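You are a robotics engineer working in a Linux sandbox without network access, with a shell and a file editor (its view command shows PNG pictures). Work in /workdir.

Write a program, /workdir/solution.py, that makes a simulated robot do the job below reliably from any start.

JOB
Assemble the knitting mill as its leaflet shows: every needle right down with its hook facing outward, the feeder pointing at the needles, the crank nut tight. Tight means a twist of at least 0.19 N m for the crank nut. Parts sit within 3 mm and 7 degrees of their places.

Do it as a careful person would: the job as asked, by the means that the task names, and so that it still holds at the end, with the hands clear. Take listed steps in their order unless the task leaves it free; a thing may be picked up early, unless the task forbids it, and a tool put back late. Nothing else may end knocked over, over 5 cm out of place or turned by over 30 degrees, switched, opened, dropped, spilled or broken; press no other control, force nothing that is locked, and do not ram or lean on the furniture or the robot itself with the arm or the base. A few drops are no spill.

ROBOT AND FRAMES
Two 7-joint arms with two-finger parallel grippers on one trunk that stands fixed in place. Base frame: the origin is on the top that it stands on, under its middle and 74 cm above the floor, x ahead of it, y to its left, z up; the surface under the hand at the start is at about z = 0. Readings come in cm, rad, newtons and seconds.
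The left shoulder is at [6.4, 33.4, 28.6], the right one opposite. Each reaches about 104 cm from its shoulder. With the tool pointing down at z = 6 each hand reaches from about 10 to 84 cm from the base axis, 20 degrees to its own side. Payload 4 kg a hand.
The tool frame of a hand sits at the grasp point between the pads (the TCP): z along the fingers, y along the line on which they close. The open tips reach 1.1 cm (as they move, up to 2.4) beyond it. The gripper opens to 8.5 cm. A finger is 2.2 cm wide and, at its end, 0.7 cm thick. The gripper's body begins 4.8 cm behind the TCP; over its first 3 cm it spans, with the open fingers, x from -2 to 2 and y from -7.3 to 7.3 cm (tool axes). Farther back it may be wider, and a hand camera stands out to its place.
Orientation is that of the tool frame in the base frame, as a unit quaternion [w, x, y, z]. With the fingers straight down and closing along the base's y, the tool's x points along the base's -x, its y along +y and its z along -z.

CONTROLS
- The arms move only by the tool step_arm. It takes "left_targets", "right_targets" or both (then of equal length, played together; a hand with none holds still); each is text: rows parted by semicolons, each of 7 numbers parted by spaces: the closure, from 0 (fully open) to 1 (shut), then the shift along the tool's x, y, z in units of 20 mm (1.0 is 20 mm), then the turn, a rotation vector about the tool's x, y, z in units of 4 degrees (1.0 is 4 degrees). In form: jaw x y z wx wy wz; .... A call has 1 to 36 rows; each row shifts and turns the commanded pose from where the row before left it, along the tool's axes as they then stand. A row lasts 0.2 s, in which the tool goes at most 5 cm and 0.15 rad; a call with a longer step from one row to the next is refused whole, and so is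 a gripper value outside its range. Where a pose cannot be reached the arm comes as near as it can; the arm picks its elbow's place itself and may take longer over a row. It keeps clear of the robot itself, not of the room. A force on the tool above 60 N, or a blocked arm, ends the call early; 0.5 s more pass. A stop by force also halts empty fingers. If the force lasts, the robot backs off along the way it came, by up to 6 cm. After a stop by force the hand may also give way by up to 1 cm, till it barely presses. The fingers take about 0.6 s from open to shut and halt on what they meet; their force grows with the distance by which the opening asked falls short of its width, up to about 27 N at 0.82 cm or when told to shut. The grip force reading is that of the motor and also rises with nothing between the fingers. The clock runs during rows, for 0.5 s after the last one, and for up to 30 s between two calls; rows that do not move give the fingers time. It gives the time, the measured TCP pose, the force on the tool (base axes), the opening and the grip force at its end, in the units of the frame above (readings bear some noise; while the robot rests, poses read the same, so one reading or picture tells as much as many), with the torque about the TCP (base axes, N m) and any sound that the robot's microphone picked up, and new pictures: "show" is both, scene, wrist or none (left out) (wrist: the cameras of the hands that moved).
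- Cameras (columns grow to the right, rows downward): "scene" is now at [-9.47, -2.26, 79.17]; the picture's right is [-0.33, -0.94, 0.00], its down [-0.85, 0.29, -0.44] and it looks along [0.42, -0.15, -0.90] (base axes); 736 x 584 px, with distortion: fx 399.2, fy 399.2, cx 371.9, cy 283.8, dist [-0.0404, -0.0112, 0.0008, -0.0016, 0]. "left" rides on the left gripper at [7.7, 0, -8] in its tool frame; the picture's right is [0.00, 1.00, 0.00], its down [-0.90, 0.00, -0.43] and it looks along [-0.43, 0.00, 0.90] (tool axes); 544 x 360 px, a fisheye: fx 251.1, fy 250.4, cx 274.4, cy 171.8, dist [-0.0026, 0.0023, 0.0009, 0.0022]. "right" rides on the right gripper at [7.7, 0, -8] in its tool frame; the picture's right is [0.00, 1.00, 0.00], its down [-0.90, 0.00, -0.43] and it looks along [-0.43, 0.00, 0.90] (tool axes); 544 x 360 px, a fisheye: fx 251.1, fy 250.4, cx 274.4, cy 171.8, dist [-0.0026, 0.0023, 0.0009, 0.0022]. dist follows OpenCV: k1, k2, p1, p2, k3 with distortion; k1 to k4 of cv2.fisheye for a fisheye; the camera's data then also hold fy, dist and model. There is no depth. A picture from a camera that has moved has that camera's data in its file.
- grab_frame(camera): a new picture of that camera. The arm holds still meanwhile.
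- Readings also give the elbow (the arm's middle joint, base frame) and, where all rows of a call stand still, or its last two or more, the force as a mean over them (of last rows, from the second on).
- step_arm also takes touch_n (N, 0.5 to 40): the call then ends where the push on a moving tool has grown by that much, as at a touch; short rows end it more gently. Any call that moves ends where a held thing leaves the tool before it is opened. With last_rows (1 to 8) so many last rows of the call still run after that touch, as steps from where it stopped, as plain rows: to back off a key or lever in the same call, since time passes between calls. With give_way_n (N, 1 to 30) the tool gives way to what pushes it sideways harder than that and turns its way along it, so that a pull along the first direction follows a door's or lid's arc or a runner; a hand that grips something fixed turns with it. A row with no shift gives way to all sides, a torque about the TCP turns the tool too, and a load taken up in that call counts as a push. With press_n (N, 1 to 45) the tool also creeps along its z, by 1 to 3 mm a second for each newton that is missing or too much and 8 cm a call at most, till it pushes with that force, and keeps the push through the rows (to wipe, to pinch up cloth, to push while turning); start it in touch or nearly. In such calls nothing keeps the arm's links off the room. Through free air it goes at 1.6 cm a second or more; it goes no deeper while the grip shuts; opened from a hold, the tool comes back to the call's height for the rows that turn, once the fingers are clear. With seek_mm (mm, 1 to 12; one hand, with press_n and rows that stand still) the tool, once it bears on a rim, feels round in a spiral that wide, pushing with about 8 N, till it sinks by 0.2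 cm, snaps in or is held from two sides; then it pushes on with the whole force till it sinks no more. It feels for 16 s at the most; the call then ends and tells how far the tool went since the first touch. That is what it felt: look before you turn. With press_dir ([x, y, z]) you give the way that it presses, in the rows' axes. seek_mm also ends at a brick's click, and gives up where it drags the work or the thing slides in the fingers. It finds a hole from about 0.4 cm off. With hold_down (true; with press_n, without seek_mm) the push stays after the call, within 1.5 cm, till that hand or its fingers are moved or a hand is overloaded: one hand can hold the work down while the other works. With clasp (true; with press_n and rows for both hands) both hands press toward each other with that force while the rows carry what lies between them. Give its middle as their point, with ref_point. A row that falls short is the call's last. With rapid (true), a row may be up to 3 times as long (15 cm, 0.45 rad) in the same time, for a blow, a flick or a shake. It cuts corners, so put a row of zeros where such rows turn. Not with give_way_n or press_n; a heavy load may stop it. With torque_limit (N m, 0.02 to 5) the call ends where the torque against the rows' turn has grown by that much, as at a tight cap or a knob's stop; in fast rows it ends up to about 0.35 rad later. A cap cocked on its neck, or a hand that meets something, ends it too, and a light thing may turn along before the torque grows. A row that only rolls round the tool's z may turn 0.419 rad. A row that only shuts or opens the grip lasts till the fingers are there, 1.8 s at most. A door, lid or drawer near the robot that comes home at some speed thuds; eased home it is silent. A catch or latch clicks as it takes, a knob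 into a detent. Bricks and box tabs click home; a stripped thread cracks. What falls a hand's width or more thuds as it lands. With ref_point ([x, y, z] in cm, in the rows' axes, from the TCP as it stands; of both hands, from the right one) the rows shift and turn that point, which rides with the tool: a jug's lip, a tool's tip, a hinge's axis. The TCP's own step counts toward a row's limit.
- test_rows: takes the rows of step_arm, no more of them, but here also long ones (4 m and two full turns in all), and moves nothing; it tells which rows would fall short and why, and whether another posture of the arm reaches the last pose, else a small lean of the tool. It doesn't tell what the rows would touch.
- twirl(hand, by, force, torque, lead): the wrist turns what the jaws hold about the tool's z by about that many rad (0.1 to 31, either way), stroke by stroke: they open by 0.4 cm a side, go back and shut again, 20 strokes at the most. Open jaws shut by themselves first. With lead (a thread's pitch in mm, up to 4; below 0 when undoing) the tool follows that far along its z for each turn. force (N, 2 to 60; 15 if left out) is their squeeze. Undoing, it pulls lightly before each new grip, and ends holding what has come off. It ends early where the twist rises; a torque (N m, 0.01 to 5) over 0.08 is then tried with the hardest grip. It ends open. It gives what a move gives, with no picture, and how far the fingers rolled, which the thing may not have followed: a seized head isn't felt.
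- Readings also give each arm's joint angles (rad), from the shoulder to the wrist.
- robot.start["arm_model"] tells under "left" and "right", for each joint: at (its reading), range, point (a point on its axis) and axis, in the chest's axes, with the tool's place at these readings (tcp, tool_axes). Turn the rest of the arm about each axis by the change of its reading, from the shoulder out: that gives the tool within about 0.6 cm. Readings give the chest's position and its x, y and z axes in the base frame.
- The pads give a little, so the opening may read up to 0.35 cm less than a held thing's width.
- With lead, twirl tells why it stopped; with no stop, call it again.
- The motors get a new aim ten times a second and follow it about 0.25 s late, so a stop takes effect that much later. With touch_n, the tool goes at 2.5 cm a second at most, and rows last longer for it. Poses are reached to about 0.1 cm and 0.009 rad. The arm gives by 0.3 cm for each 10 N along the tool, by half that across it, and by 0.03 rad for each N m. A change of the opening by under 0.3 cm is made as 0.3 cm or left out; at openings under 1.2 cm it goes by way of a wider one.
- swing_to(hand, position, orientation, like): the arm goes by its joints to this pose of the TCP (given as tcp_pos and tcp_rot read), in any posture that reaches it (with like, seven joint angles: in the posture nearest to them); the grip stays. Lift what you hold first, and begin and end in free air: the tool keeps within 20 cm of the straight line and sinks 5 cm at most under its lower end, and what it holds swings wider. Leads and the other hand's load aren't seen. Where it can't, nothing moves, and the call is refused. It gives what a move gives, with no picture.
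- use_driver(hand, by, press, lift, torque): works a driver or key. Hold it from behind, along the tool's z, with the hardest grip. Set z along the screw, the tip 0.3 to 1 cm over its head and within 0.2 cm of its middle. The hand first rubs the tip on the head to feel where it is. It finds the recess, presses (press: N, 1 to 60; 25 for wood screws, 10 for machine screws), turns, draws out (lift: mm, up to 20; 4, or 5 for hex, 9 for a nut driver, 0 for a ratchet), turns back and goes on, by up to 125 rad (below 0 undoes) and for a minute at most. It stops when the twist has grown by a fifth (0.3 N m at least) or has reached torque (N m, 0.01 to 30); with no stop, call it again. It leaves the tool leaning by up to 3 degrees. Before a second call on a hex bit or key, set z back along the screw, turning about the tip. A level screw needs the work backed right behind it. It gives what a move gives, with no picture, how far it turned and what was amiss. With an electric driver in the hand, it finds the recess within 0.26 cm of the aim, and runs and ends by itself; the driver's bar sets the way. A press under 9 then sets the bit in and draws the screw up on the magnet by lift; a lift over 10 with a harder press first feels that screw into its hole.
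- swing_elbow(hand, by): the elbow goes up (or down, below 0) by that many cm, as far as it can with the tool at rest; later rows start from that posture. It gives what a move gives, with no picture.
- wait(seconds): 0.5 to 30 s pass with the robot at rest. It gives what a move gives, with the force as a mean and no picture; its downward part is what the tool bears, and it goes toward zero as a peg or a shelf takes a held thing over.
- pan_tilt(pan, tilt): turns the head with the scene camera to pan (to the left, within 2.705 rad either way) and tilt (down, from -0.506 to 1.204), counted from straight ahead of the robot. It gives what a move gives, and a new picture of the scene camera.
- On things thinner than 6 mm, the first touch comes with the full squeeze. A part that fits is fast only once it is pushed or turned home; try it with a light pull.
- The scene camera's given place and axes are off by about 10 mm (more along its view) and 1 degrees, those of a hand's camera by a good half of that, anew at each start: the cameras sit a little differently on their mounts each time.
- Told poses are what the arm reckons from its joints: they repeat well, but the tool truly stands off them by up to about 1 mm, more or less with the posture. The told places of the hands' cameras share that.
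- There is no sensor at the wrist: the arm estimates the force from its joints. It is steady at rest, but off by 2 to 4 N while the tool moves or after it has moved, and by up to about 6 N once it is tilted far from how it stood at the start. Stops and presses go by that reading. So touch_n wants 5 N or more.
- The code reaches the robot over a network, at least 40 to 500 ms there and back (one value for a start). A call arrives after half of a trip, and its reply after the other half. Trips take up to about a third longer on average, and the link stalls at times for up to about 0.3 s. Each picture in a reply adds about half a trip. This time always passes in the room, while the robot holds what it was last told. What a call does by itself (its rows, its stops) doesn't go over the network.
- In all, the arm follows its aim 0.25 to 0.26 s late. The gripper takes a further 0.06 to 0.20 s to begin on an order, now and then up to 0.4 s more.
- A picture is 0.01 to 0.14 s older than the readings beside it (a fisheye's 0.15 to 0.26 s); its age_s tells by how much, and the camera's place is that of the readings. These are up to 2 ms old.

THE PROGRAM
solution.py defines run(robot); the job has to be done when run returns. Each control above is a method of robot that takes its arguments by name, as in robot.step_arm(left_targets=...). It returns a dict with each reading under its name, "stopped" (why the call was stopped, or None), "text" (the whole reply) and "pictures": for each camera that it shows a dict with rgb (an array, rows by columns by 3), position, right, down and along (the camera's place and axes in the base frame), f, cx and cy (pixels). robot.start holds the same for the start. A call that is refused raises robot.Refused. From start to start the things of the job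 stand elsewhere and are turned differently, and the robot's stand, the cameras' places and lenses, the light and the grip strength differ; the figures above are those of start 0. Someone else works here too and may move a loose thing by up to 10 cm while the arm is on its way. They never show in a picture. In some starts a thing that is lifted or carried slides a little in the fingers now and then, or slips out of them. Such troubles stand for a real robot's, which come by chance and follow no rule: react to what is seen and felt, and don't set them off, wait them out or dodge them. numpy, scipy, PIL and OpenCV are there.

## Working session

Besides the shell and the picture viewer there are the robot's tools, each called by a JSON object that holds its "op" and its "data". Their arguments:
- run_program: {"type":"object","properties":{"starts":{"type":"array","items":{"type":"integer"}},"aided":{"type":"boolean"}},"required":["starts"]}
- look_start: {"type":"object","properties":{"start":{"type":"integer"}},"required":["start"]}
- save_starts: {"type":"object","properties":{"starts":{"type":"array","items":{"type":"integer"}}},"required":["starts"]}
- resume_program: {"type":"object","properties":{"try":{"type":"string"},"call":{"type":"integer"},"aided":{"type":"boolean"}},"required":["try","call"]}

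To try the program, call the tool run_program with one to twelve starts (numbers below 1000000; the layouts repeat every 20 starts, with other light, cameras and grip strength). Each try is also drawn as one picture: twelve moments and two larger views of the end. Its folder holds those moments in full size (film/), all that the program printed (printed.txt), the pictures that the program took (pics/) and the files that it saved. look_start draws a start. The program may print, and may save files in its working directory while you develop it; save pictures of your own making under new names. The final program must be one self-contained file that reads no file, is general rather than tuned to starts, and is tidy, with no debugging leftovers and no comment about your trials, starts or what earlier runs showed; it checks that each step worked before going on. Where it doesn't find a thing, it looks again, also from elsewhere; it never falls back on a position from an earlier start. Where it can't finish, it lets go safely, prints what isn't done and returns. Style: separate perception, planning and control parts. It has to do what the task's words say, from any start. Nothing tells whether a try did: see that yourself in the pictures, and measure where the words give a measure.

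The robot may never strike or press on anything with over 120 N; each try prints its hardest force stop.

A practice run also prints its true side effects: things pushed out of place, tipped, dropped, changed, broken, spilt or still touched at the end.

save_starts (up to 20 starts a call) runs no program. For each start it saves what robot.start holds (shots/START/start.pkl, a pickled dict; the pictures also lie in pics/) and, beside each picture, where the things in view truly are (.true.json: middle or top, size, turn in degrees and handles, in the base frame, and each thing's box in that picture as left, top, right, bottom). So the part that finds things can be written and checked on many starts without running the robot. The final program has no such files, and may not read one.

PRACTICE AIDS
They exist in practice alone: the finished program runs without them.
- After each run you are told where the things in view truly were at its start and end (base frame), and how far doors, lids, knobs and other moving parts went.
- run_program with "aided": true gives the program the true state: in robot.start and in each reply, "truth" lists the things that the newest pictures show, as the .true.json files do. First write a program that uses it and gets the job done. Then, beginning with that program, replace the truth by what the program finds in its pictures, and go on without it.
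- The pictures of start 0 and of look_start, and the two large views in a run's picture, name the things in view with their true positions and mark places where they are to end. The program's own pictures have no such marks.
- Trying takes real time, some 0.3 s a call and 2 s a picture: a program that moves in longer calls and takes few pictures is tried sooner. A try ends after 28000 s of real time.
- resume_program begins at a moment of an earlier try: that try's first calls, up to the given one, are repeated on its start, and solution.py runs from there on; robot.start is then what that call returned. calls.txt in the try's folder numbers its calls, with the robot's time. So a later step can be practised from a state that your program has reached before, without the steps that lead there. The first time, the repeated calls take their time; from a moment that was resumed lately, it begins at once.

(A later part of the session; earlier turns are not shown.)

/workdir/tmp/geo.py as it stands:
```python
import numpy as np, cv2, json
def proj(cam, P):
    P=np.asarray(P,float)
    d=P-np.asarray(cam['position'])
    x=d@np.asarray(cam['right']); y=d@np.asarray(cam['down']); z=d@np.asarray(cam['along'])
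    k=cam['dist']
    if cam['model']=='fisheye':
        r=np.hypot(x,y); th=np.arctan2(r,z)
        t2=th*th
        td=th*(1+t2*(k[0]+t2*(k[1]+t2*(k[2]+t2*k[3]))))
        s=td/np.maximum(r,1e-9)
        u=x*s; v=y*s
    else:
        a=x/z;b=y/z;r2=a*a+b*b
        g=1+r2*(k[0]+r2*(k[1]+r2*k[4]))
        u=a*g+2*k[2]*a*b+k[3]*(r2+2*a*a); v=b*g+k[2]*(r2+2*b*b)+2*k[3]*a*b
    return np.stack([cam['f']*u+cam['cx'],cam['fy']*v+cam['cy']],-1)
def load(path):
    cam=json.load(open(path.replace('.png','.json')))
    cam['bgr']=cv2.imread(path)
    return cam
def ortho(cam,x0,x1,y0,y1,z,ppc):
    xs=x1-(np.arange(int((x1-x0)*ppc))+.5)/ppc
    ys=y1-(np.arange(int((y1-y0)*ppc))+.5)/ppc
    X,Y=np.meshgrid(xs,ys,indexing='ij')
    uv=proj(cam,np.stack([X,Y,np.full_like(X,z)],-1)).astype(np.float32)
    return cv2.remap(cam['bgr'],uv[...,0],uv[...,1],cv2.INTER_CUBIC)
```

View /workdir/tmp/all.png

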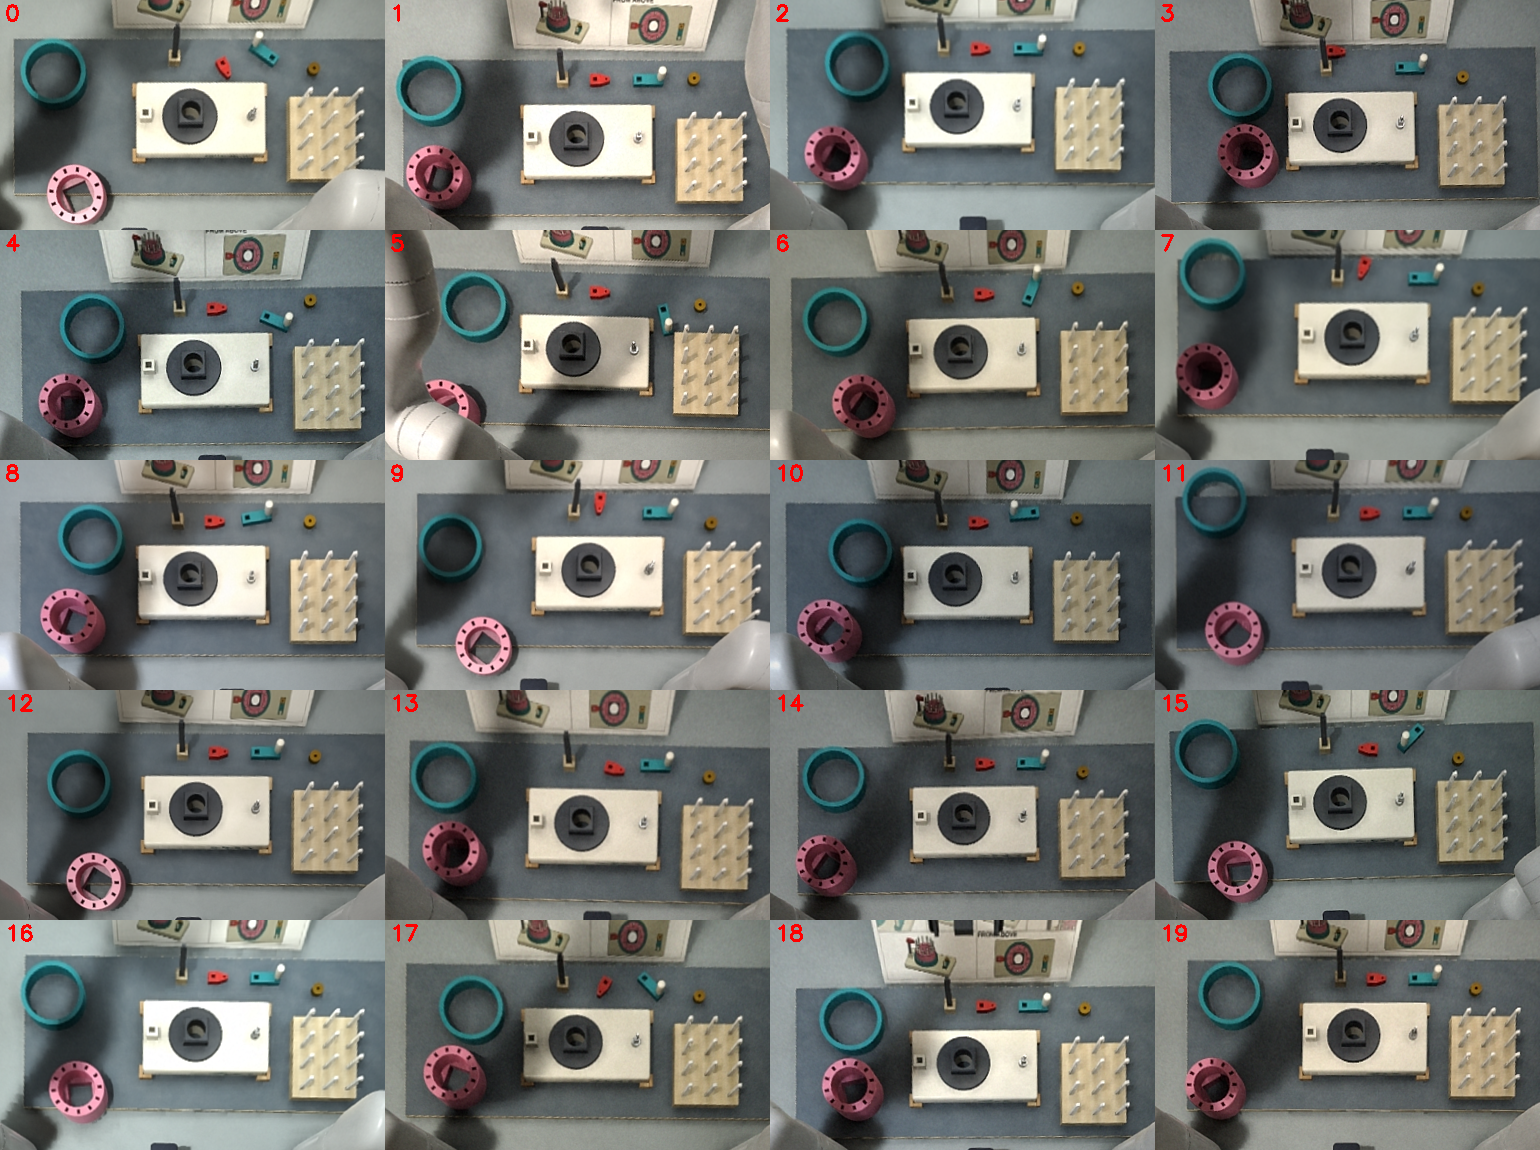

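```bash
cd /workdir; cat > tmp/lib0.py <<'EOF'
import numpy as np, cv2, pickle, time
from scipy.spatial.transform import Rotation as Rot

def quat_to_mat(q):
    return Rot.from_quat([q[1],q[2],q[3],q[0]]).as_matrix()
def mat_to_quat(R):
    q=Rot.from_matrix(R).as_quat(); return [float(q[3]),float(q[0]),float(q[1]),float(q[2])]
DOWN=np.diag([-1.,1.,-1.])
def Rz(d): return Rot.from_euler('z',d,degrees=True).as_matrix()
def Ry(d): return Rot.from_euler('y',d,degrees=True).as_matrix()
def Rx(d): return Rot.from_euler('x',d,degrees=True).as_matrix()
def down(yaw=0,pitch=0): return Rz(yaw)@DOWN@Ry(pitch)

class Bot:
    def __init__(s,robot):
        s.r=robot; s.last=robot.start; s.jaw={'left':0.,'right':0.}; s.n=0
    def pose(s,h):
        return np.array(s.last[h+'_tcp_pos'],float), quat_to_mat(s.last[h+'_tcp_rot'])
    def rows(s,h,p1,R1,jaw,step=3.,turn=.13):
        p0,R0=s.pose(h)
        rv=Rot.from_matrix(R0.T@R1).as_rotvec()
        n=max(1,int(np.ceil(max(np.linalg.norm(p1-p0)/step,np.linalg.norm(rv)/turn))))
        out=[];R=R0
        for i in range(n):
            d=R.T@(p1-p0)/n/2.
            out.append([jaw,*d,*(np.degrees(rv)/n/4)])
            R=R@Rot.from_rotvec(rv/n).as_matrix()
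        return out
    def send(s,h,rows,**kw):
        for i in range(0,len(rows),36):
            t='; '.join(' '.join('%.5f'%v for v in r) for r in rows[i:i+36])
            s.last=s.r.step_arm(**{h+'_targets':t},**kw)
            if s.last['stopped']: print('STOP',s.last['stopped']); break
        return s.last
    def move(s,h,p,R=None,jaw=None,step=3.,turn=.13,**kw):
        if R is None: R=s.pose(h)[1]
        if jaw is not None: s.jaw[h]=jaw
        p=np.array(p,float)
        r=s.send(h,s.rows(h,p,R,s.jaw[h],step,turn),**kw)
        q,Q=s.pose(h)
        print(h,'t',r['time'],'to',np.round(p,2),'err',np.round(q-p,2),np.round(np.degrees(Rot.from_matrix(Q@R.T).as_rotvec()),2),'F',r[h+'_force'],'op',r[h+'_opening'],'J',r[h+'_joint angles'])
        return r
    def grip(s,h,jaw):
        s.jaw[h]=jaw
        r=s.send(h,[[jaw,0,0,0,0,0,0]])
        print(h,'grip',jaw,r[h+'_opening'],r[h+'_gripper_force'],r[h+'_force'])
        return r
    def pic(s,c):
        r=s.r.grab_frame(camera=c)
        return r['pictures'][c]
    def cam_at(s,h,c,R,**kw):
        return s.move(h,np.array(c,float)-R@np.array([7.7,0,-8.]),R,**kw)
EOF
cat tmp/lib0.py > solution.py; cat >> solution.py <<'EOF'
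def run(robot):
    b=Bot(robot)
    # start 2: mast at (46, 6.6)
    b.move('right',[35,-45,30],down())
    b.move('left',[35,5,32],down())
    for y in (9,-1,-11):
        b.cam_at('left',[30,y,28],down(0,-25))
        b.pic('left')
    for y in (-11,-1,9):
        b.cam_at('left',[36,y,33],down(0,-25))
        b.pic('left')
    r=robot.grab_frame(camera='scene')
    print(r.keys()); print(r['text'])
    for p in ([33,2,16],[33,-12,14],[44,-3,17],[38,25,14],[22,29,16],[28,-25,16]):
        b.move('left',p,down())
        b.pic('left')
EOF
```

```text
(no output)
```

```bash
cd /workdir; python3 -c "
import sys; sys.path.insert(0,'tmp')
from geo import *
# triangulate leaflet corners in start 0
def ray(c,u,v):
    from scipy.optimize import least_squares
    f=lambda a: proj(c,np.array(c['position'])+np.array(c['along'])+a[0]*np.array(c['right'])+a[1]*np.array(c['down']))-[u,v]
    a=least_squares(f,[0,0]).x
    d=np.array(c['along'])+a[0]*np.array(c['right'])+a[1]*np.array(c['down']); return np.array(c['position']),d/np.linalg.norm(d)
def tri(rs):
    A=sum(np.eye(3)-np.outer(d,d) for p,d in rs); b=sum((np.eye(3)-np.outer(d,d))@p for p,d in rs); return np.linalg.solve(A,b)
s=load('shots/0/pics/000_scene.png'); l=load('shots/0/pics/000_left.png')
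print(tri([ray(s,402,38),ray(l,84,292)]), tri([ray(s,416,174),ray(l,114,146)]), tri([ray(s,251,215),ray(l,327,145)]))
"
```

```text
[ 67.41839521 -35.72713937  27.83516156] [ 50.13516468 -34.72351984   6.12361738] [53.75151773  5.46573502  0.81506008]
```

```bash
cd /workdir; cat tmp/lib0.py > solution.py; cat >> solution.py <<'EOF'
def run(robot):
    b=Bot(robot)
    b.move('right',[35,-50,30],down())
    b.move('left',[45,9,30],down())
    for y in (15,5,-5,-15):
        b.cam_at('left',[47.5,y,29.5],down(0,-35))
        b.pic('left')
    for y in (-15,-5,5,15):
        b.cam_at('left',[44,y,22],down(0,-35))
        b.pic('left')
    for y in (10,-10):
        b.cam_at('left',[41,y,19],down(0,-25))
        b.pic('left')
    r=robot.grab_frame(camera='scene')
    print(r.keys()); print(r['text'])
    for p in ([33,6,16],[33,-10,14],[44,-6,15],[40,25,14],[22,29,16],[28,-25,16]):
        b.move('left',p,down())
        b.pic('left')
EOF
```

```text
(no output)
```

{"op": "run_program", "data": {"starts": [2], "aided": true}}

```text
start 2: the program ran to its end; ended at 41 s after 35 calls; force stops 0; side effects: none; picture: runs/002_start2/film.png
truly, at the start (base frame, cm): cam ring middle [41.5, 25.1, 2.4], turned -90.0 degrees; needle cylinder middle [21.1, 29.2, 3.9], turned 61.0 degrees; mill needle middle [21.5, -19.9, 5.0], turned -90.0 degrees; mill needle middle [21.5, -24.9, 5.0], turned -90.0 degrees; mill needle middle [21.5, -29.9, 5.0], turned -90.0 degrees; mill needle middle [26.0, -19.9, 5.0], turned -90.0 degrees; mill needle middle [26.0, -24.9, 5.0], turned -90.0 degrees; mill needle middle [26.0, -29.9, 5.0], turned -90.0 degrees; mill needle middle [30.5, -19.9, 5.0], turned -90.0 degrees; mill needle middle [30.5,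 -24.9, 5.0], turned -90.0 degrees; mill needle middle [30.5, -29.9, 5.0], turned -90.0 degrees; mill needle middle [35.0, -19.9, 5.0], turned -90.0 degrees; mill needle middle [35.0, -24.9, 5.0], turned -90.0 degrees; mill needle middle [35.0, -29.9, 5.0], turned -90.0 degrees; feeder mast middle [46.0, 6.6, 6.0], turned -90.0 degrees; yarn feeder middle [46.0, -1.4, 1.7], turned -90.0 degrees
truly, at the end (base frame, cm): cam ring middle [41.5, 25.1, 2.4], turned -90.0 degrees; needle cylinder middle [21.1, 29.2, 3.9], turned 61.0 degrees; mill needle middle [21.5, -19.9, 5.0], turned -90.0 degrees; mill needle middle [21.5, -24.9, 5.0], turned -90.0 degrees; mill needle middle [21.5, -29.9, 5.0], turned -90.0 degrees; mill needle middle [26.0, -19.9, 5.0], turned -90.0 degrees; mill needle middle [26.0, -24.9, 5.0], turned -90.0 degrees; mill needle middle [26.0, -29.9, 5.0], turned -90.0 degrees; mill needle middle [30.5, -19.9, 5.0], turned -90.0 degrees; mill needle middle [30.5, -24.9, 5.0], turned -90.0 degrees; mill needle middle [30.5, -29.9, 5.0], turned -90.0 degrees; mill needle middle [35.0, -19.9, 5.0], turned -90.0 degrees; mill needle middle [35.0, -24.9, 5.0], turned -90.0 degrees; mill needle middle [35.0, -29.9, 5.0], turned -90.0 degrees; feeder mast middle [46.0, 6.6, 6.0], turned -90.0 degrees; yarn feeder middle [46.0, -1.4, 1.7], turned -90.0 degrees
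 -0.22] F [-2.3, 0.4, -0.4] op 8.51 J [0.22, 0.318, -0.333, 1.801, 0.714, 0.606, 2.129]
left t 6.9 to [58.4   5.   27.36] err [-0.05  0.1  -0.1 ] [ 0.29  0.2  -0.15] F [-1.6, -0.5, -1.3] op 8.51 J [0.452, 0.433, -0.325, 1.632, 0.792, 0.77, 1.934]
left t 8.6 to [58.4  -5.   27.36] err [ 0.06 -0.06  0.16] [-0.36 -0.17  0.37] F [-2.2, 1.0, 1.0] op 8.51 J [0.639, 0.581, -0.323, 1.382, 0.82, 0.937, 1.843]
left t 10.3 to [ 58.4  -15.    27.36] err [-0.08  0.12 -0.03] [ 0.18 -0.02  0.18] F [-0.7, -0.4, -0.4] op 8.51 J [0.801, 0.77, -0.318, 1.037, 0.82, 1.129, 1.862]
left t 11.8 to [ 54.9  -15.    19.86] err [ 0.05 -0.04  0.03] [-0.01 -0.17 -0.36] F [-1.5, 2.0, 1.9] op 8.51 J [0.853, 0.78, -0.269, 1.262, 0.899, 0.962, 1.651]
left t 14.3 to [54.9  -5.   19.86] err [-0.02 -0.11 -0.  ] [-0.14 -0.06  0.07] F [-0.8, -1.0, 1.8] op 8.51 J [0.744, 0.609, -0.222, 1.59, 0.932, 0.768, 1.602]
left t 16.0 to [54.9   5.   19.86] err [0.04 0.05 0.06] [-0.22 -0.17 -0.07] F [-1.3, -1.0, -0.9] op 8.51 J [0.592, 0.466, -0.188, 1.848, 1.0, 0.581, 1.607]
left t 17.9 to [54.9  15.   19.86] err [-0.06  0.02 -0.01] [ 0.25  0.31 -0.04] F [-1.1, 1.2, 0.9] op 8.51 J [0.398, 0.36, -0.159, 2.025, 1.035, 0.414, 1.714]
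left t 20.1 to [51.36 10.   15.  ] err [0.08 0.12 0.02] [-0.11  0.04 -0.02] F [0.1, 0.5, 0.4] op 8.51 J [0.398, 0.478, -0.291, 1.943, 0.841, 0.527, 1.81]
left t 22.5 to [ 51.36 -10.    15.  ] err [ 0.    0.   -0.02] [0.11 0.18 0.02] F [-1.5, -0.4, 0.6] op 8.51 J [0.749, 0.742, -0.311, 1.429, 0.763, 0.876, 1.717]
dict_keys(['stopped', 'text', 'taken', 'truth', 'pictures'])
taken
left t 25.6 to [33.  6. 16.] err [ 0.1   0.06 -0.02] [ 0.11 -0.46  0.23] F [-2.1, 0.5, 1.6] op 8.51 J [0.325, 0.435, -0.623, 1.93, 0.337, 0.876, 2.018]
left t 27.7 to [ 33. -10.  14.] err [-0.13 -0.11 -0.02] [ 0.11  0.34 -0.11] F [-0.6, 0.4, 0.7] op 8.51 J [0.684, 0.707, -0.55, 1.517, 0.398, 1.037, 1.81]
left t 30.2 to [44. -6. 15.] err [-0.11 -0.07  0.02] [ 0.   -0.11 -0.23] F [0.6, 0.4, 1.6] op 8.51 J [0.501, 0.763, -0.553, 1.365, 0.415, 1.127, 2.039]
left t 33.3 to [40. 25. 14.] err [-0.07  0.   -0.09] [-0.34 -0.11  0.34] F [1.5, 0.9, 0.3] op 8.51 J [-0.262, 0.415, -0.635, 2.061, 0.346, 0.768, 2.552]
left t 35.6 to [22. 29. 16.] err [0.01 0.06 0.01] [-0.11  0.11 -0.11] F [-2.4, 0.1, 1.4] op 8.51 J [-0.449, -0.112, -0.597, 2.503, -0.098, 0.735, 3.072]
left t 40.4 to [ 28. -25.  16.] err [ 0.1  -0.04 -0.28] [ 0.46 -0.11 -0.11] F [-0.5, -0.8, 1.8] op 8.51 J [0.963, 0.955, -0.63, 0.972, 0.518, 1.36, 1.658]
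```

```bash
cd /workdir; ls runs/002_start2 runs/002_start2/pics; head -40 runs/002_start2/calls.txt | cut -c1-200; python3 -c "
import cv2,glob,numpy as np
fs=sorted(glob.glob('runs/002_start2/pics/*left.png'))
print(fs)
ims=[cv2.rotate(cv2.imread(f),cv2.ROTATE_180) for f in fs[-16:]]
cv2.imwrite('tmp/a.png',np.vstack([np.hstack(ims[0:2]),np.hstack(ims[2:4]),np.hstack(ims[4:6]),np.hstack(ims[6:8])]))
cv2.imwrite('tmp/b.png',np.vstack([np.hstack(ims[8:10]),np.hstack(ims[10:12]),np.hstack(ims[12:14]),np.hstack(ims[14:16])]))
"
```

```text
runs/002_start2:
calls.txt
film
film.png
pics
printed.txt
solution.py

runs/002_start2/pics:
000_left.json
000_left.png
000_right.json
000_right.png
000_scene.json
000_scene.png
005_left.json
005_left.png
007_left.json
007_left.png
009_left.json
009_left.png
012_left.json
012_left.png
014_left.json
014_left.png
016_left.json
016_left.png
019_left.json
019_left.png
021_left.json
021_left.png
023_left.json
023_left.png
026_left.json
026_left.png
027_scene.json
027_scene.png
029_left.json
029_left.png
031_left.json
031_left.png
034_left.json
034_left.png
036_left.json
036_left.png
039_left.json
039_left.png
041_left.json
041_left.png
1 2.0 s step_arm
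2 3.5 s step_arm
3 5.1 s step_arm
4 5.3 s grab_frame
5 6.9 s step_arm
6 7.1 s grab_frame
7 8.6 s step_arm
8 8.8 s grab_frame
9 10.3 s step_arm
10 10.5 s grab_frame
11 11.8 s step_arm
12 12.0 s grab_frame
13 14.3 s step_arm
14 14.5 s grab_frame
15 16.0 s step_arm
16 16.2 s grab_frame
17 17.9 s step_arm
18 18.0 s grab_frame
19 20.1 s step_arm
20 20.3 s grab_frame
21 22.5 s step_arm
22 22.7 s grab_frame
23 22.9 s grab_frame
24 25.6 s step_arm
25 25.8 s grab_frame
26 27.7 s step_arm
27 27.9 s grab_frame
28 30.2 s step_arm
29 30.4 s grab_frame
30 33.3 s step_arm
31 33.5 s grab_frame
32 35.6 s step_arm
33 35.8 s grab_frame
34 40.4 s step_arm
35 40.6 s grab_frame
['runs/002_start2/pics/000_left.png', 'runs/002_start2/pics/005_left.png', 'runs/002_start2/pics/007_left.png', 'runs/002_start2/pics/009_left.png', 'runs/002_start2/pics/012_left.png', 'runs/002_start2/pics/014_left.png', 'runs/002_start2/pics/016_left.png', 'runs/002_start2/pics/019_left.png', 'runs/002_start2/pics/021_left.png', 'runs/002_start2/pics/023_left.png', 'runs/002_start2/pics/026_left.png', 'runs/002_start2/pics/029_left.png', 'runs/002_start2/pics/031_left.png', 'runs/002_start2/pics/034_left.png', 'runs/002_start2/pics/036_left.png', 'runs/002_start2/pics/039_left.png', 'runs/002_start2/pics/041_left.png']
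```

View /workdir/tmp/a.png

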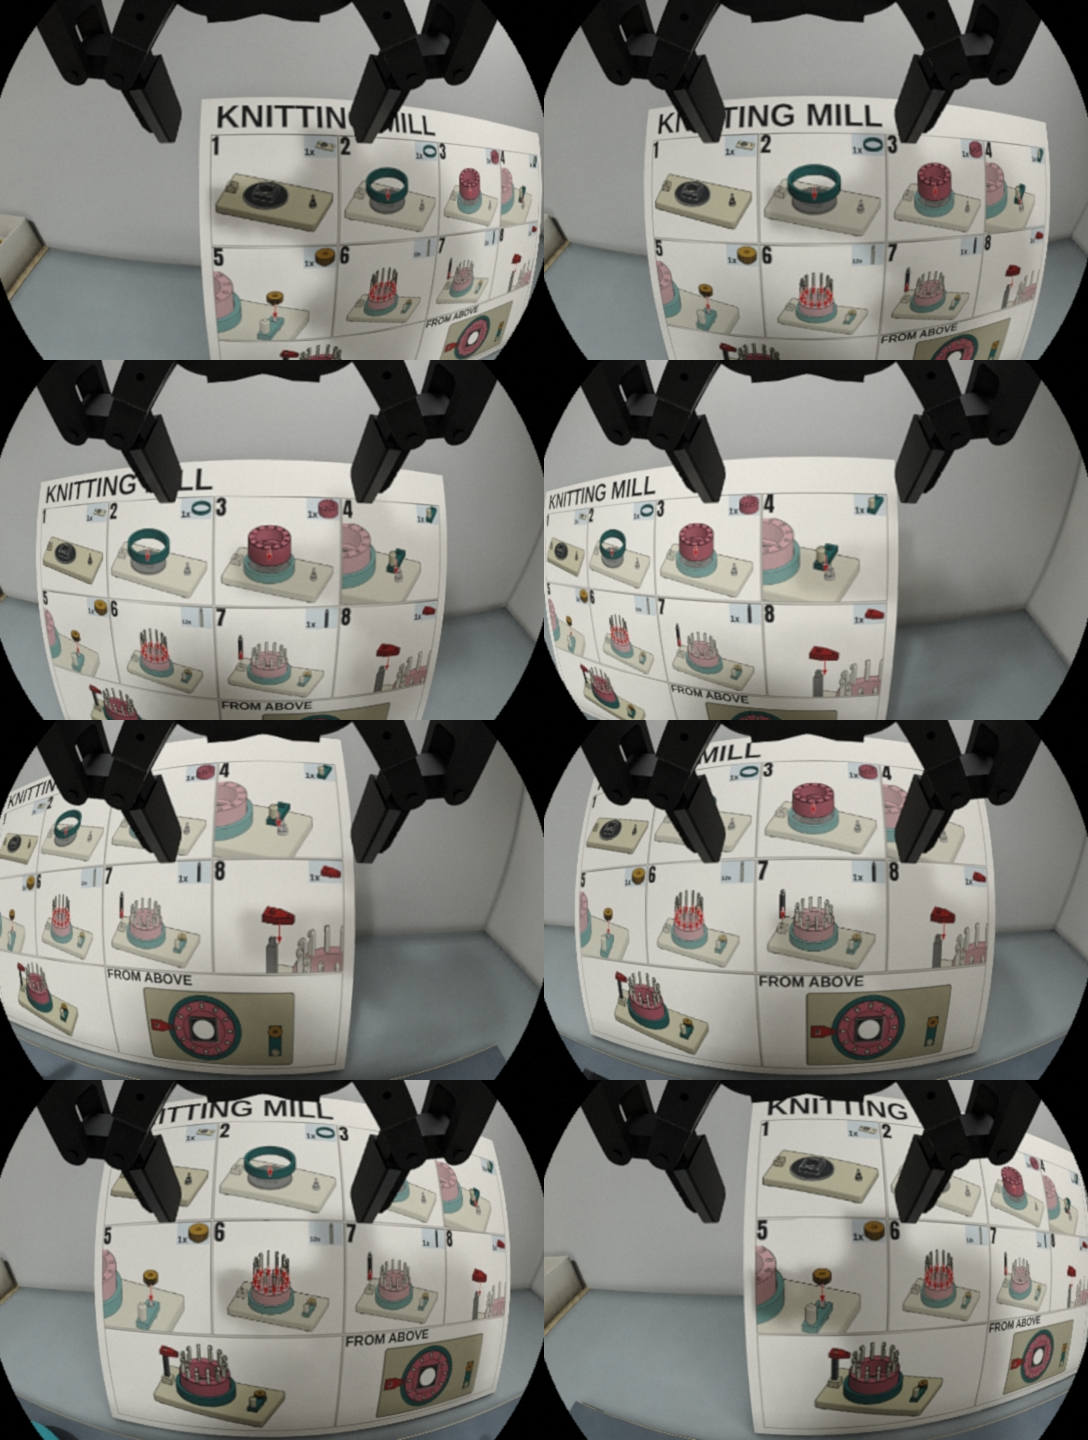

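View /workdir/tmp/b.png

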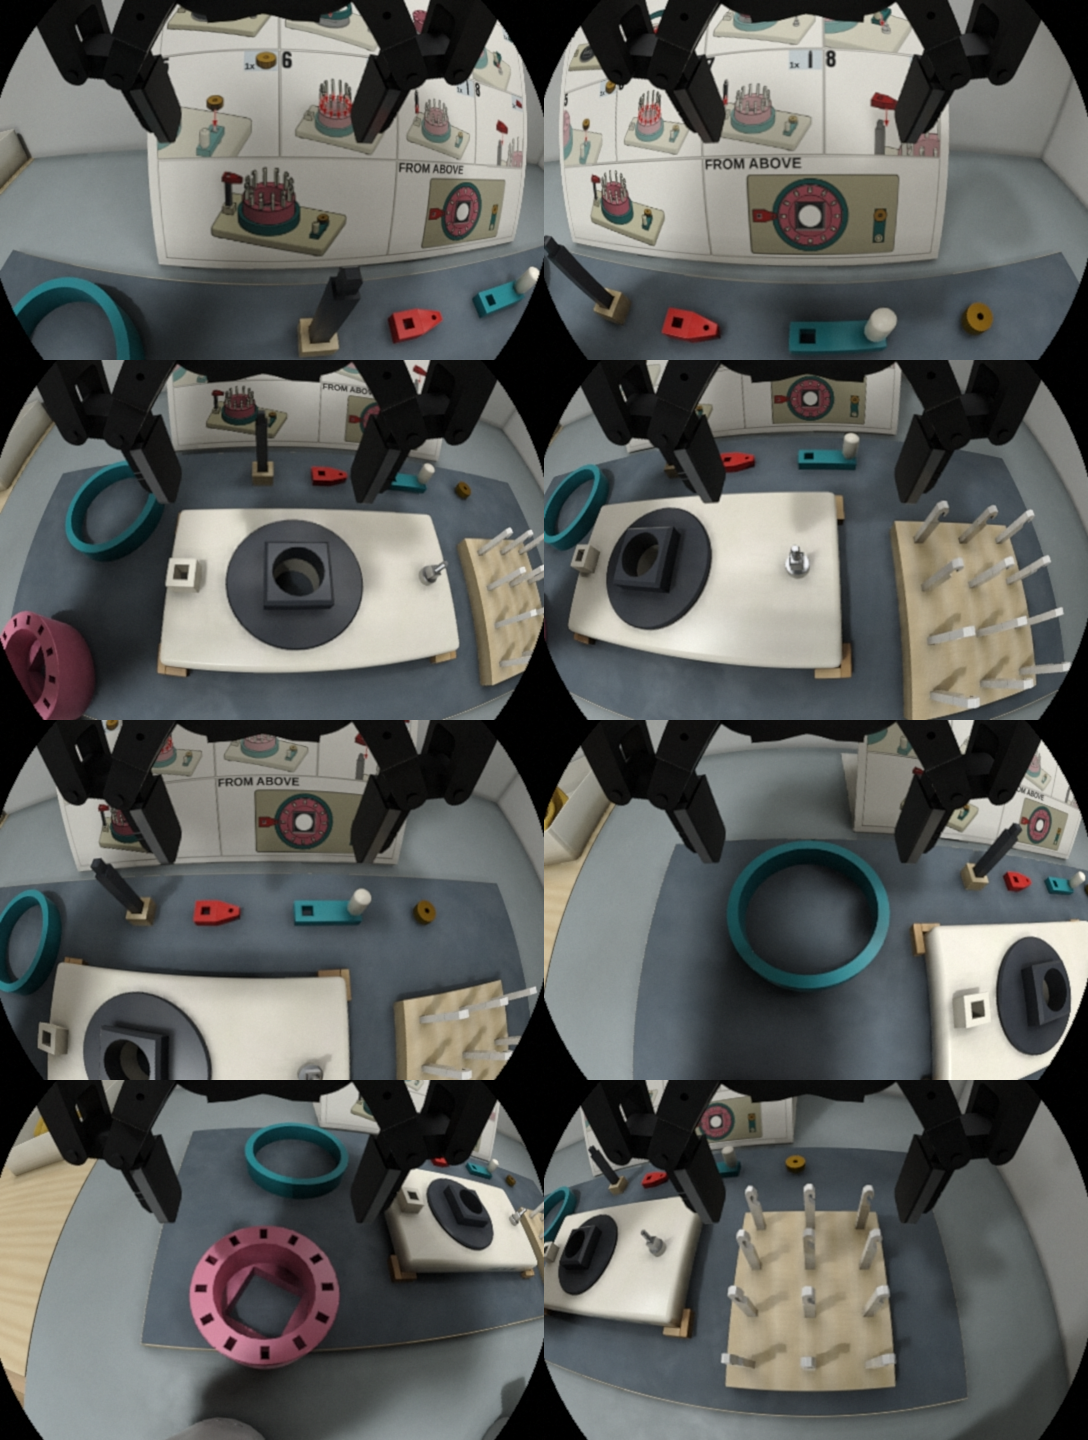

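```bash
cd /workdir; cat tmp/lib0.py > solution.py; cat >> solution.py <<'EOF'
def run(robot):
    b=Bot(robot)
    b.move('left',[40,25,30],down())
    b.move('right',[35,-25,25],down())
    def shot(h,c,yaw,pitch):
        b.cam_at(h,c,down(yaw,pitch)); b.pic(h)
    # needles from side
    shot('right',[24,-22,21],0,0)
    shot('right',[28,-25,19.5],0,0)
    shot('right',[15,-22,17],0,-15)
    shot('right',[13,-20,14],0,-25)
    shot('right',[22,-22,24],0,0)
    shot('right',[28,-34,22],60,0)
    shot('right',[28,-36,20],90,0)
    shot('right',[30,-16,22],0,0)
    # crank shaft
    shot('right',[26,-10,18],0,0)
    shot('right',[22,-10,14],0,-20)
    shot('right',[26,-10,22],0,0)
    # crank, nut
    shot('right',[40,-10,18],0,0)
    shot('right',[41,-10,16],0,0)
    shot('right',[41,-20,13],0,0)
    shot('right',[41,-10,20],0,0)
    shot('right',[41,-1.5,20],0,0)
    shot('right',[41,-1.5,13],0,0)
    shot('right',[41,-1.5,23],0,0)
    shot('right',[40,6.6,22],0,0)
    shot('right',[34,6.6,21],0,-10)
    shot('right',[27,4,18],0,0)
    shot('right',[22,4,15],0,-15)
    shot('right',[27,11,17],0,0)
    b.move('right',[35,-25,28],down())
    shot('left',[18,29,21],0,0)
    shot('left',[21,29,19],0,20)
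    shot('left',[21,35,19],0,10)
    shot('left',[36,25,18],0,0)
    shot('left',[28,25,20],0,-10)
EOF
```

```text
(no output)
```

{"op": "run_program", "data": {"starts": [2]}}

```text
start 2: the program ran to its end; ended at 59 s after 59 calls; force stops 0; side effects: none; picture: runs/003_start2/film.png
truly, at the start (base frame, cm): cam ring middle [41.5, 25.1, 2.4], turned -90.0 degrees; needle cylinder middle [21.1, 29.2, 3.9], turned 61.0 degrees; mill needle middle [21.5, -19.9, 5.0], turned -90.0 degrees; mill needle middle [21.5, -24.9, 5.0], turned -90.0 degrees; mill needle middle [21.5, -29.9, 5.0], turned -90.0 degrees; mill needle middle [26.0, -19.9, 5.0], turned -90.0 degrees; mill needle middle [26.0, -24.9, 5.0], turned -90.0 degrees; mill needle middle [26.0, -29.9, 5.0], turned -90.0 degrees; mill needle middle [30.5, -19.9, 5.0], turned -90.0 degrees; mill needle middle [30.5, -24.9, 5.0], turned -90.0 degrees; mill needle middle [30.5, -29.9, 5.0], turned -90.0 degrees; mill needle middle [35.0, -19.9, 5.0], turned -90.0 degrees; mill needle middle [35.0, -24.9, 5.0], turned -90.0 degrees; mill needle middle [35.0, -29.9, 5.0], turned -90.0 degrees; feeder mast middle [46.0, 6.6, 6.0], turned -90.0 degrees; yarn feeder middle [46.0, -1.4, 1.7], turned -90.0 degrees
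truly, at the end (base frame, cm): cam ring middle [41.5, 25.1, 2.4], turned -90.0 degrees; needle cylinder middle [21.1, 29.2, 3.9], turned 61.0 degrees; mill needle middle [21.5, -19.9, 5.0], turned -90.0 degrees; mill needle middle [21.5, -24.9, 5.0], turned -90.0 degrees; mill needle middle [21.5, -29.9, 5.0], turned -90.0 degrees; mill needle middle [26.0, -19.9, 5.0], turned -90.0 degrees; mill needle middle [26.0, -24.9, 5.0], turned -90.0 degrees; mill needle middle [26.0, -29.9, 5.0], turned -90.0 degrees; mill needle middle [30.5, -19.9, 5.0], turned -90.0 degrees; mill needle middle [30.5, -24.9, 5.0], turned -90.0 degrees; mill needle middle [30.5, -29.9, 5.0], turned -90.0 degrees; mill needle middle [35.0, -19.9, 5.0], turned -90.0 degrees; mill needle middle [35.0, -24.9, 5.0], turned -90.0 degrees; mill needle middle [35.0, -29.9, 5.0], turned -90.0 degrees; feeder mast middle [46.0, 6.6, 6.0], turned -90.0 degrees; yarn feeder middle [46.0, -1.4, 1.7], turned -90.0 degrees
[ 48.7 -20.    5. ] err [ 0.   -0.02 -0.01] [ 0.23 -0.46  0.23] F [-1.1, 0.1, 0.6] op 8.51 J [0.96, 0.942, 1.108, 1.88, -1.026, 1.016, -2.525]
right t 31.0 to [ 48.7 -10.   12. ] err [0.02 0.07 0.05] [ 0.    0.   -0.34] F [-1.1, -0.8, 0.5] op 8.51 J [1.155, 0.895, 1.194, 1.672, -0.887, 1.213, -2.892]
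right t 33.3 to [48.7 -1.5 12. ] err [ 0.12 -0.1  -0.01] [0.   0.   0.23] F [0.1, -0.1, 1.0] op 8.51 J [1.241, 0.998, 1.234, 1.497, -0.956, 1.332, -3.058]
right t 35.5 to [48.7 -1.5  5. ] err [-0.08  0.1  -0.02] [0.   0.   0.23] F [0.1, -0.3, 0.0] op 8.51 J [1.223, 1.087, 1.15, 1.557, -1.045, 1.208, -3.009]
right t 37.3 to [48.7 -1.5 15. ] err [-0.03 -0.03  0.05] [ 0.    0.   -0.34] F [-0.7, -0.7, -1.3] op 8.51 J [1.265, 0.998, 1.335, 1.464, -0.97, 1.433, -3.061]
right t 39.5 to [47.7  6.6 14. ] err [ 0.21 -2.04  0.12] [ 0.   -0.11  0.34] F [0.2, -0.9, 1.2] op 8.51 J [1.272, 1.497, 2.047, 1.34, -1.609, 2.051, -3.06]
right t 40.8 to [42.97  6.6  14.46] err [-0.03 -0.07 -0.05] [0.21 0.02 0.25] F [-0.4, 0.2, 1.2] op 8.51 J [1.529, 1.487, 2.033, 1.576, -1.496, 1.857, -3.054]
right t 42.5 to [34.7  4.  10. ] err [-0.05  0.12  0.11] [-0.23  0.   -0.34] F [-0.8, 0.2, 2.3] op 8.51 J [1.651, 1.386, 1.803, 1.751, -1.34, 1.761, -3.002]
right t 43.9 to [31.51  4.    9.27] err [ 1.9  -0.01  0.5 ] [ 0.16  9.04 -0.33] F [-0.1, -0.2, 0.5] op 8.51 J [1.756, 1.421, 1.85, 1.855, -1.361, 1.688, -3.004]
right t 45.5 to [34.7 11.   9. ] err [-0.82 -4.38  0.39] [ 0.   -4.13 -0.34] F [-0.4, -0.7, 1.7] op 8.51 J [1.653, 1.63, 2.075, 1.745, -1.548, 2.007, -3.065]
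right t 49.0 to [ 35. -25.  28.] err [0.2  0.04 0.2 ] [0.11 0.34 0.57] F [-0.4, 0.4, 0.1] op 8.51 J [1.363, 0.848, 2.103, 1.944, -0.707, 1.688, -2.292]
left t 51.3 to [25.7 29.  13. ] err [-0.06  0.07 -0.06] [0.   0.   0.11] F [0.6, -0.7, 1.7] op 8.51 J [-0.262, 0.103, -0.483, 2.491, 0.089, 0.562, 2.845]
left t 52.8 to [25.5  29.    8.85] err [0.03 0.02 0.05] [-0.04  0.17 -0.23] F [-1.6, -2.3, 1.9] op 8.51 J [-0.202, 0.482, -0.429, 2.278, 0.171, 0.775, 2.786]
left t 54.3 to [27.19 35.    9.78] err [ 0.02 -0.02  0.01] [ 0.13 -0.13  0.22] F [-1.0, 0.1, 0.9] op 8.51 J [-0.525, 0.374, -0.559, 2.367, 0.321, 0.653, 2.845]
left t 56.8 to [43.7 25.  10. ] err [ 0.   -0.13  0.06] [ 0.11  0.23 -0.11] F [-0.2, 0.9, 0.1] op 8.51 J [-0.164, 0.546, -0.52, 1.99, 0.407, 0.712, 2.536]
left t 58.3 to [36.97 25.   13.46] err [-0.1   0.11 -0.02] [-0.34 -0.55 -0.03] F [-0.9, -0.8, 1.1] op 8.51 J [-0.169, 0.251, -0.545, 2.321, 0.429, 0.463, 2.419]
```

```bash
cd /workdir; cat > tmp/mont.py <<'EOF'
import cv2,glob,numpy as np,sys
def mont(files,out,cols=3,scale=1,crop=None,rot=True):
    ims=[]
    for f in files:
        im=cv2.imread(f) if isinstance(f,str) else f
        if rot: im=cv2.rotate(im,cv2.ROTATE_180)
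        if crop: im=im[crop[1]:crop[3],crop[0]:crop[2]]
        im=cv2.resize(im,None,fx=scale,fy=scale,interpolation=cv2.INTER_CUBIC)
        if isinstance(f,str): cv2.putText(im,f.split('/')[-1][:5],(3,14),0,.5,(0,255,255),1)
        ims.append(im)
    H=max(i.shape[0] for i in ims);W=max(i.shape[1] for i in ims)
    ims=[cv2.copyMakeBorder(i,0,H-i.shape[0],0,W-i.shape[1],0) for i in ims]
    while len(ims)%cols: ims.append(np.zeros_like(ims[0]))
    cv2.imwrite(out,np.vstack([np.hstack(ims[i:i+cols]) for i in range(0,len(ims),cols)]))
EOF
python3 -c "
import sys; sys.path.insert(0,'tmp')
from mont import *
fs=sorted(glob.glob('runs/003_start2/pics/*right.png'))[1:]
mont(fs[:8],'tmp/a.png',2,2,(80,90,464,360))
mont(fs[8:23],'tmp/b.png',3,1.5,(100,110,444,360))
fs=sorted(glob.glob('runs/003_start2/pics/*left.png'))[1:]
mont(fs,'tmp/c.png',3,1.4,(90,60,454,360))
"
```

```text
(no output)
```

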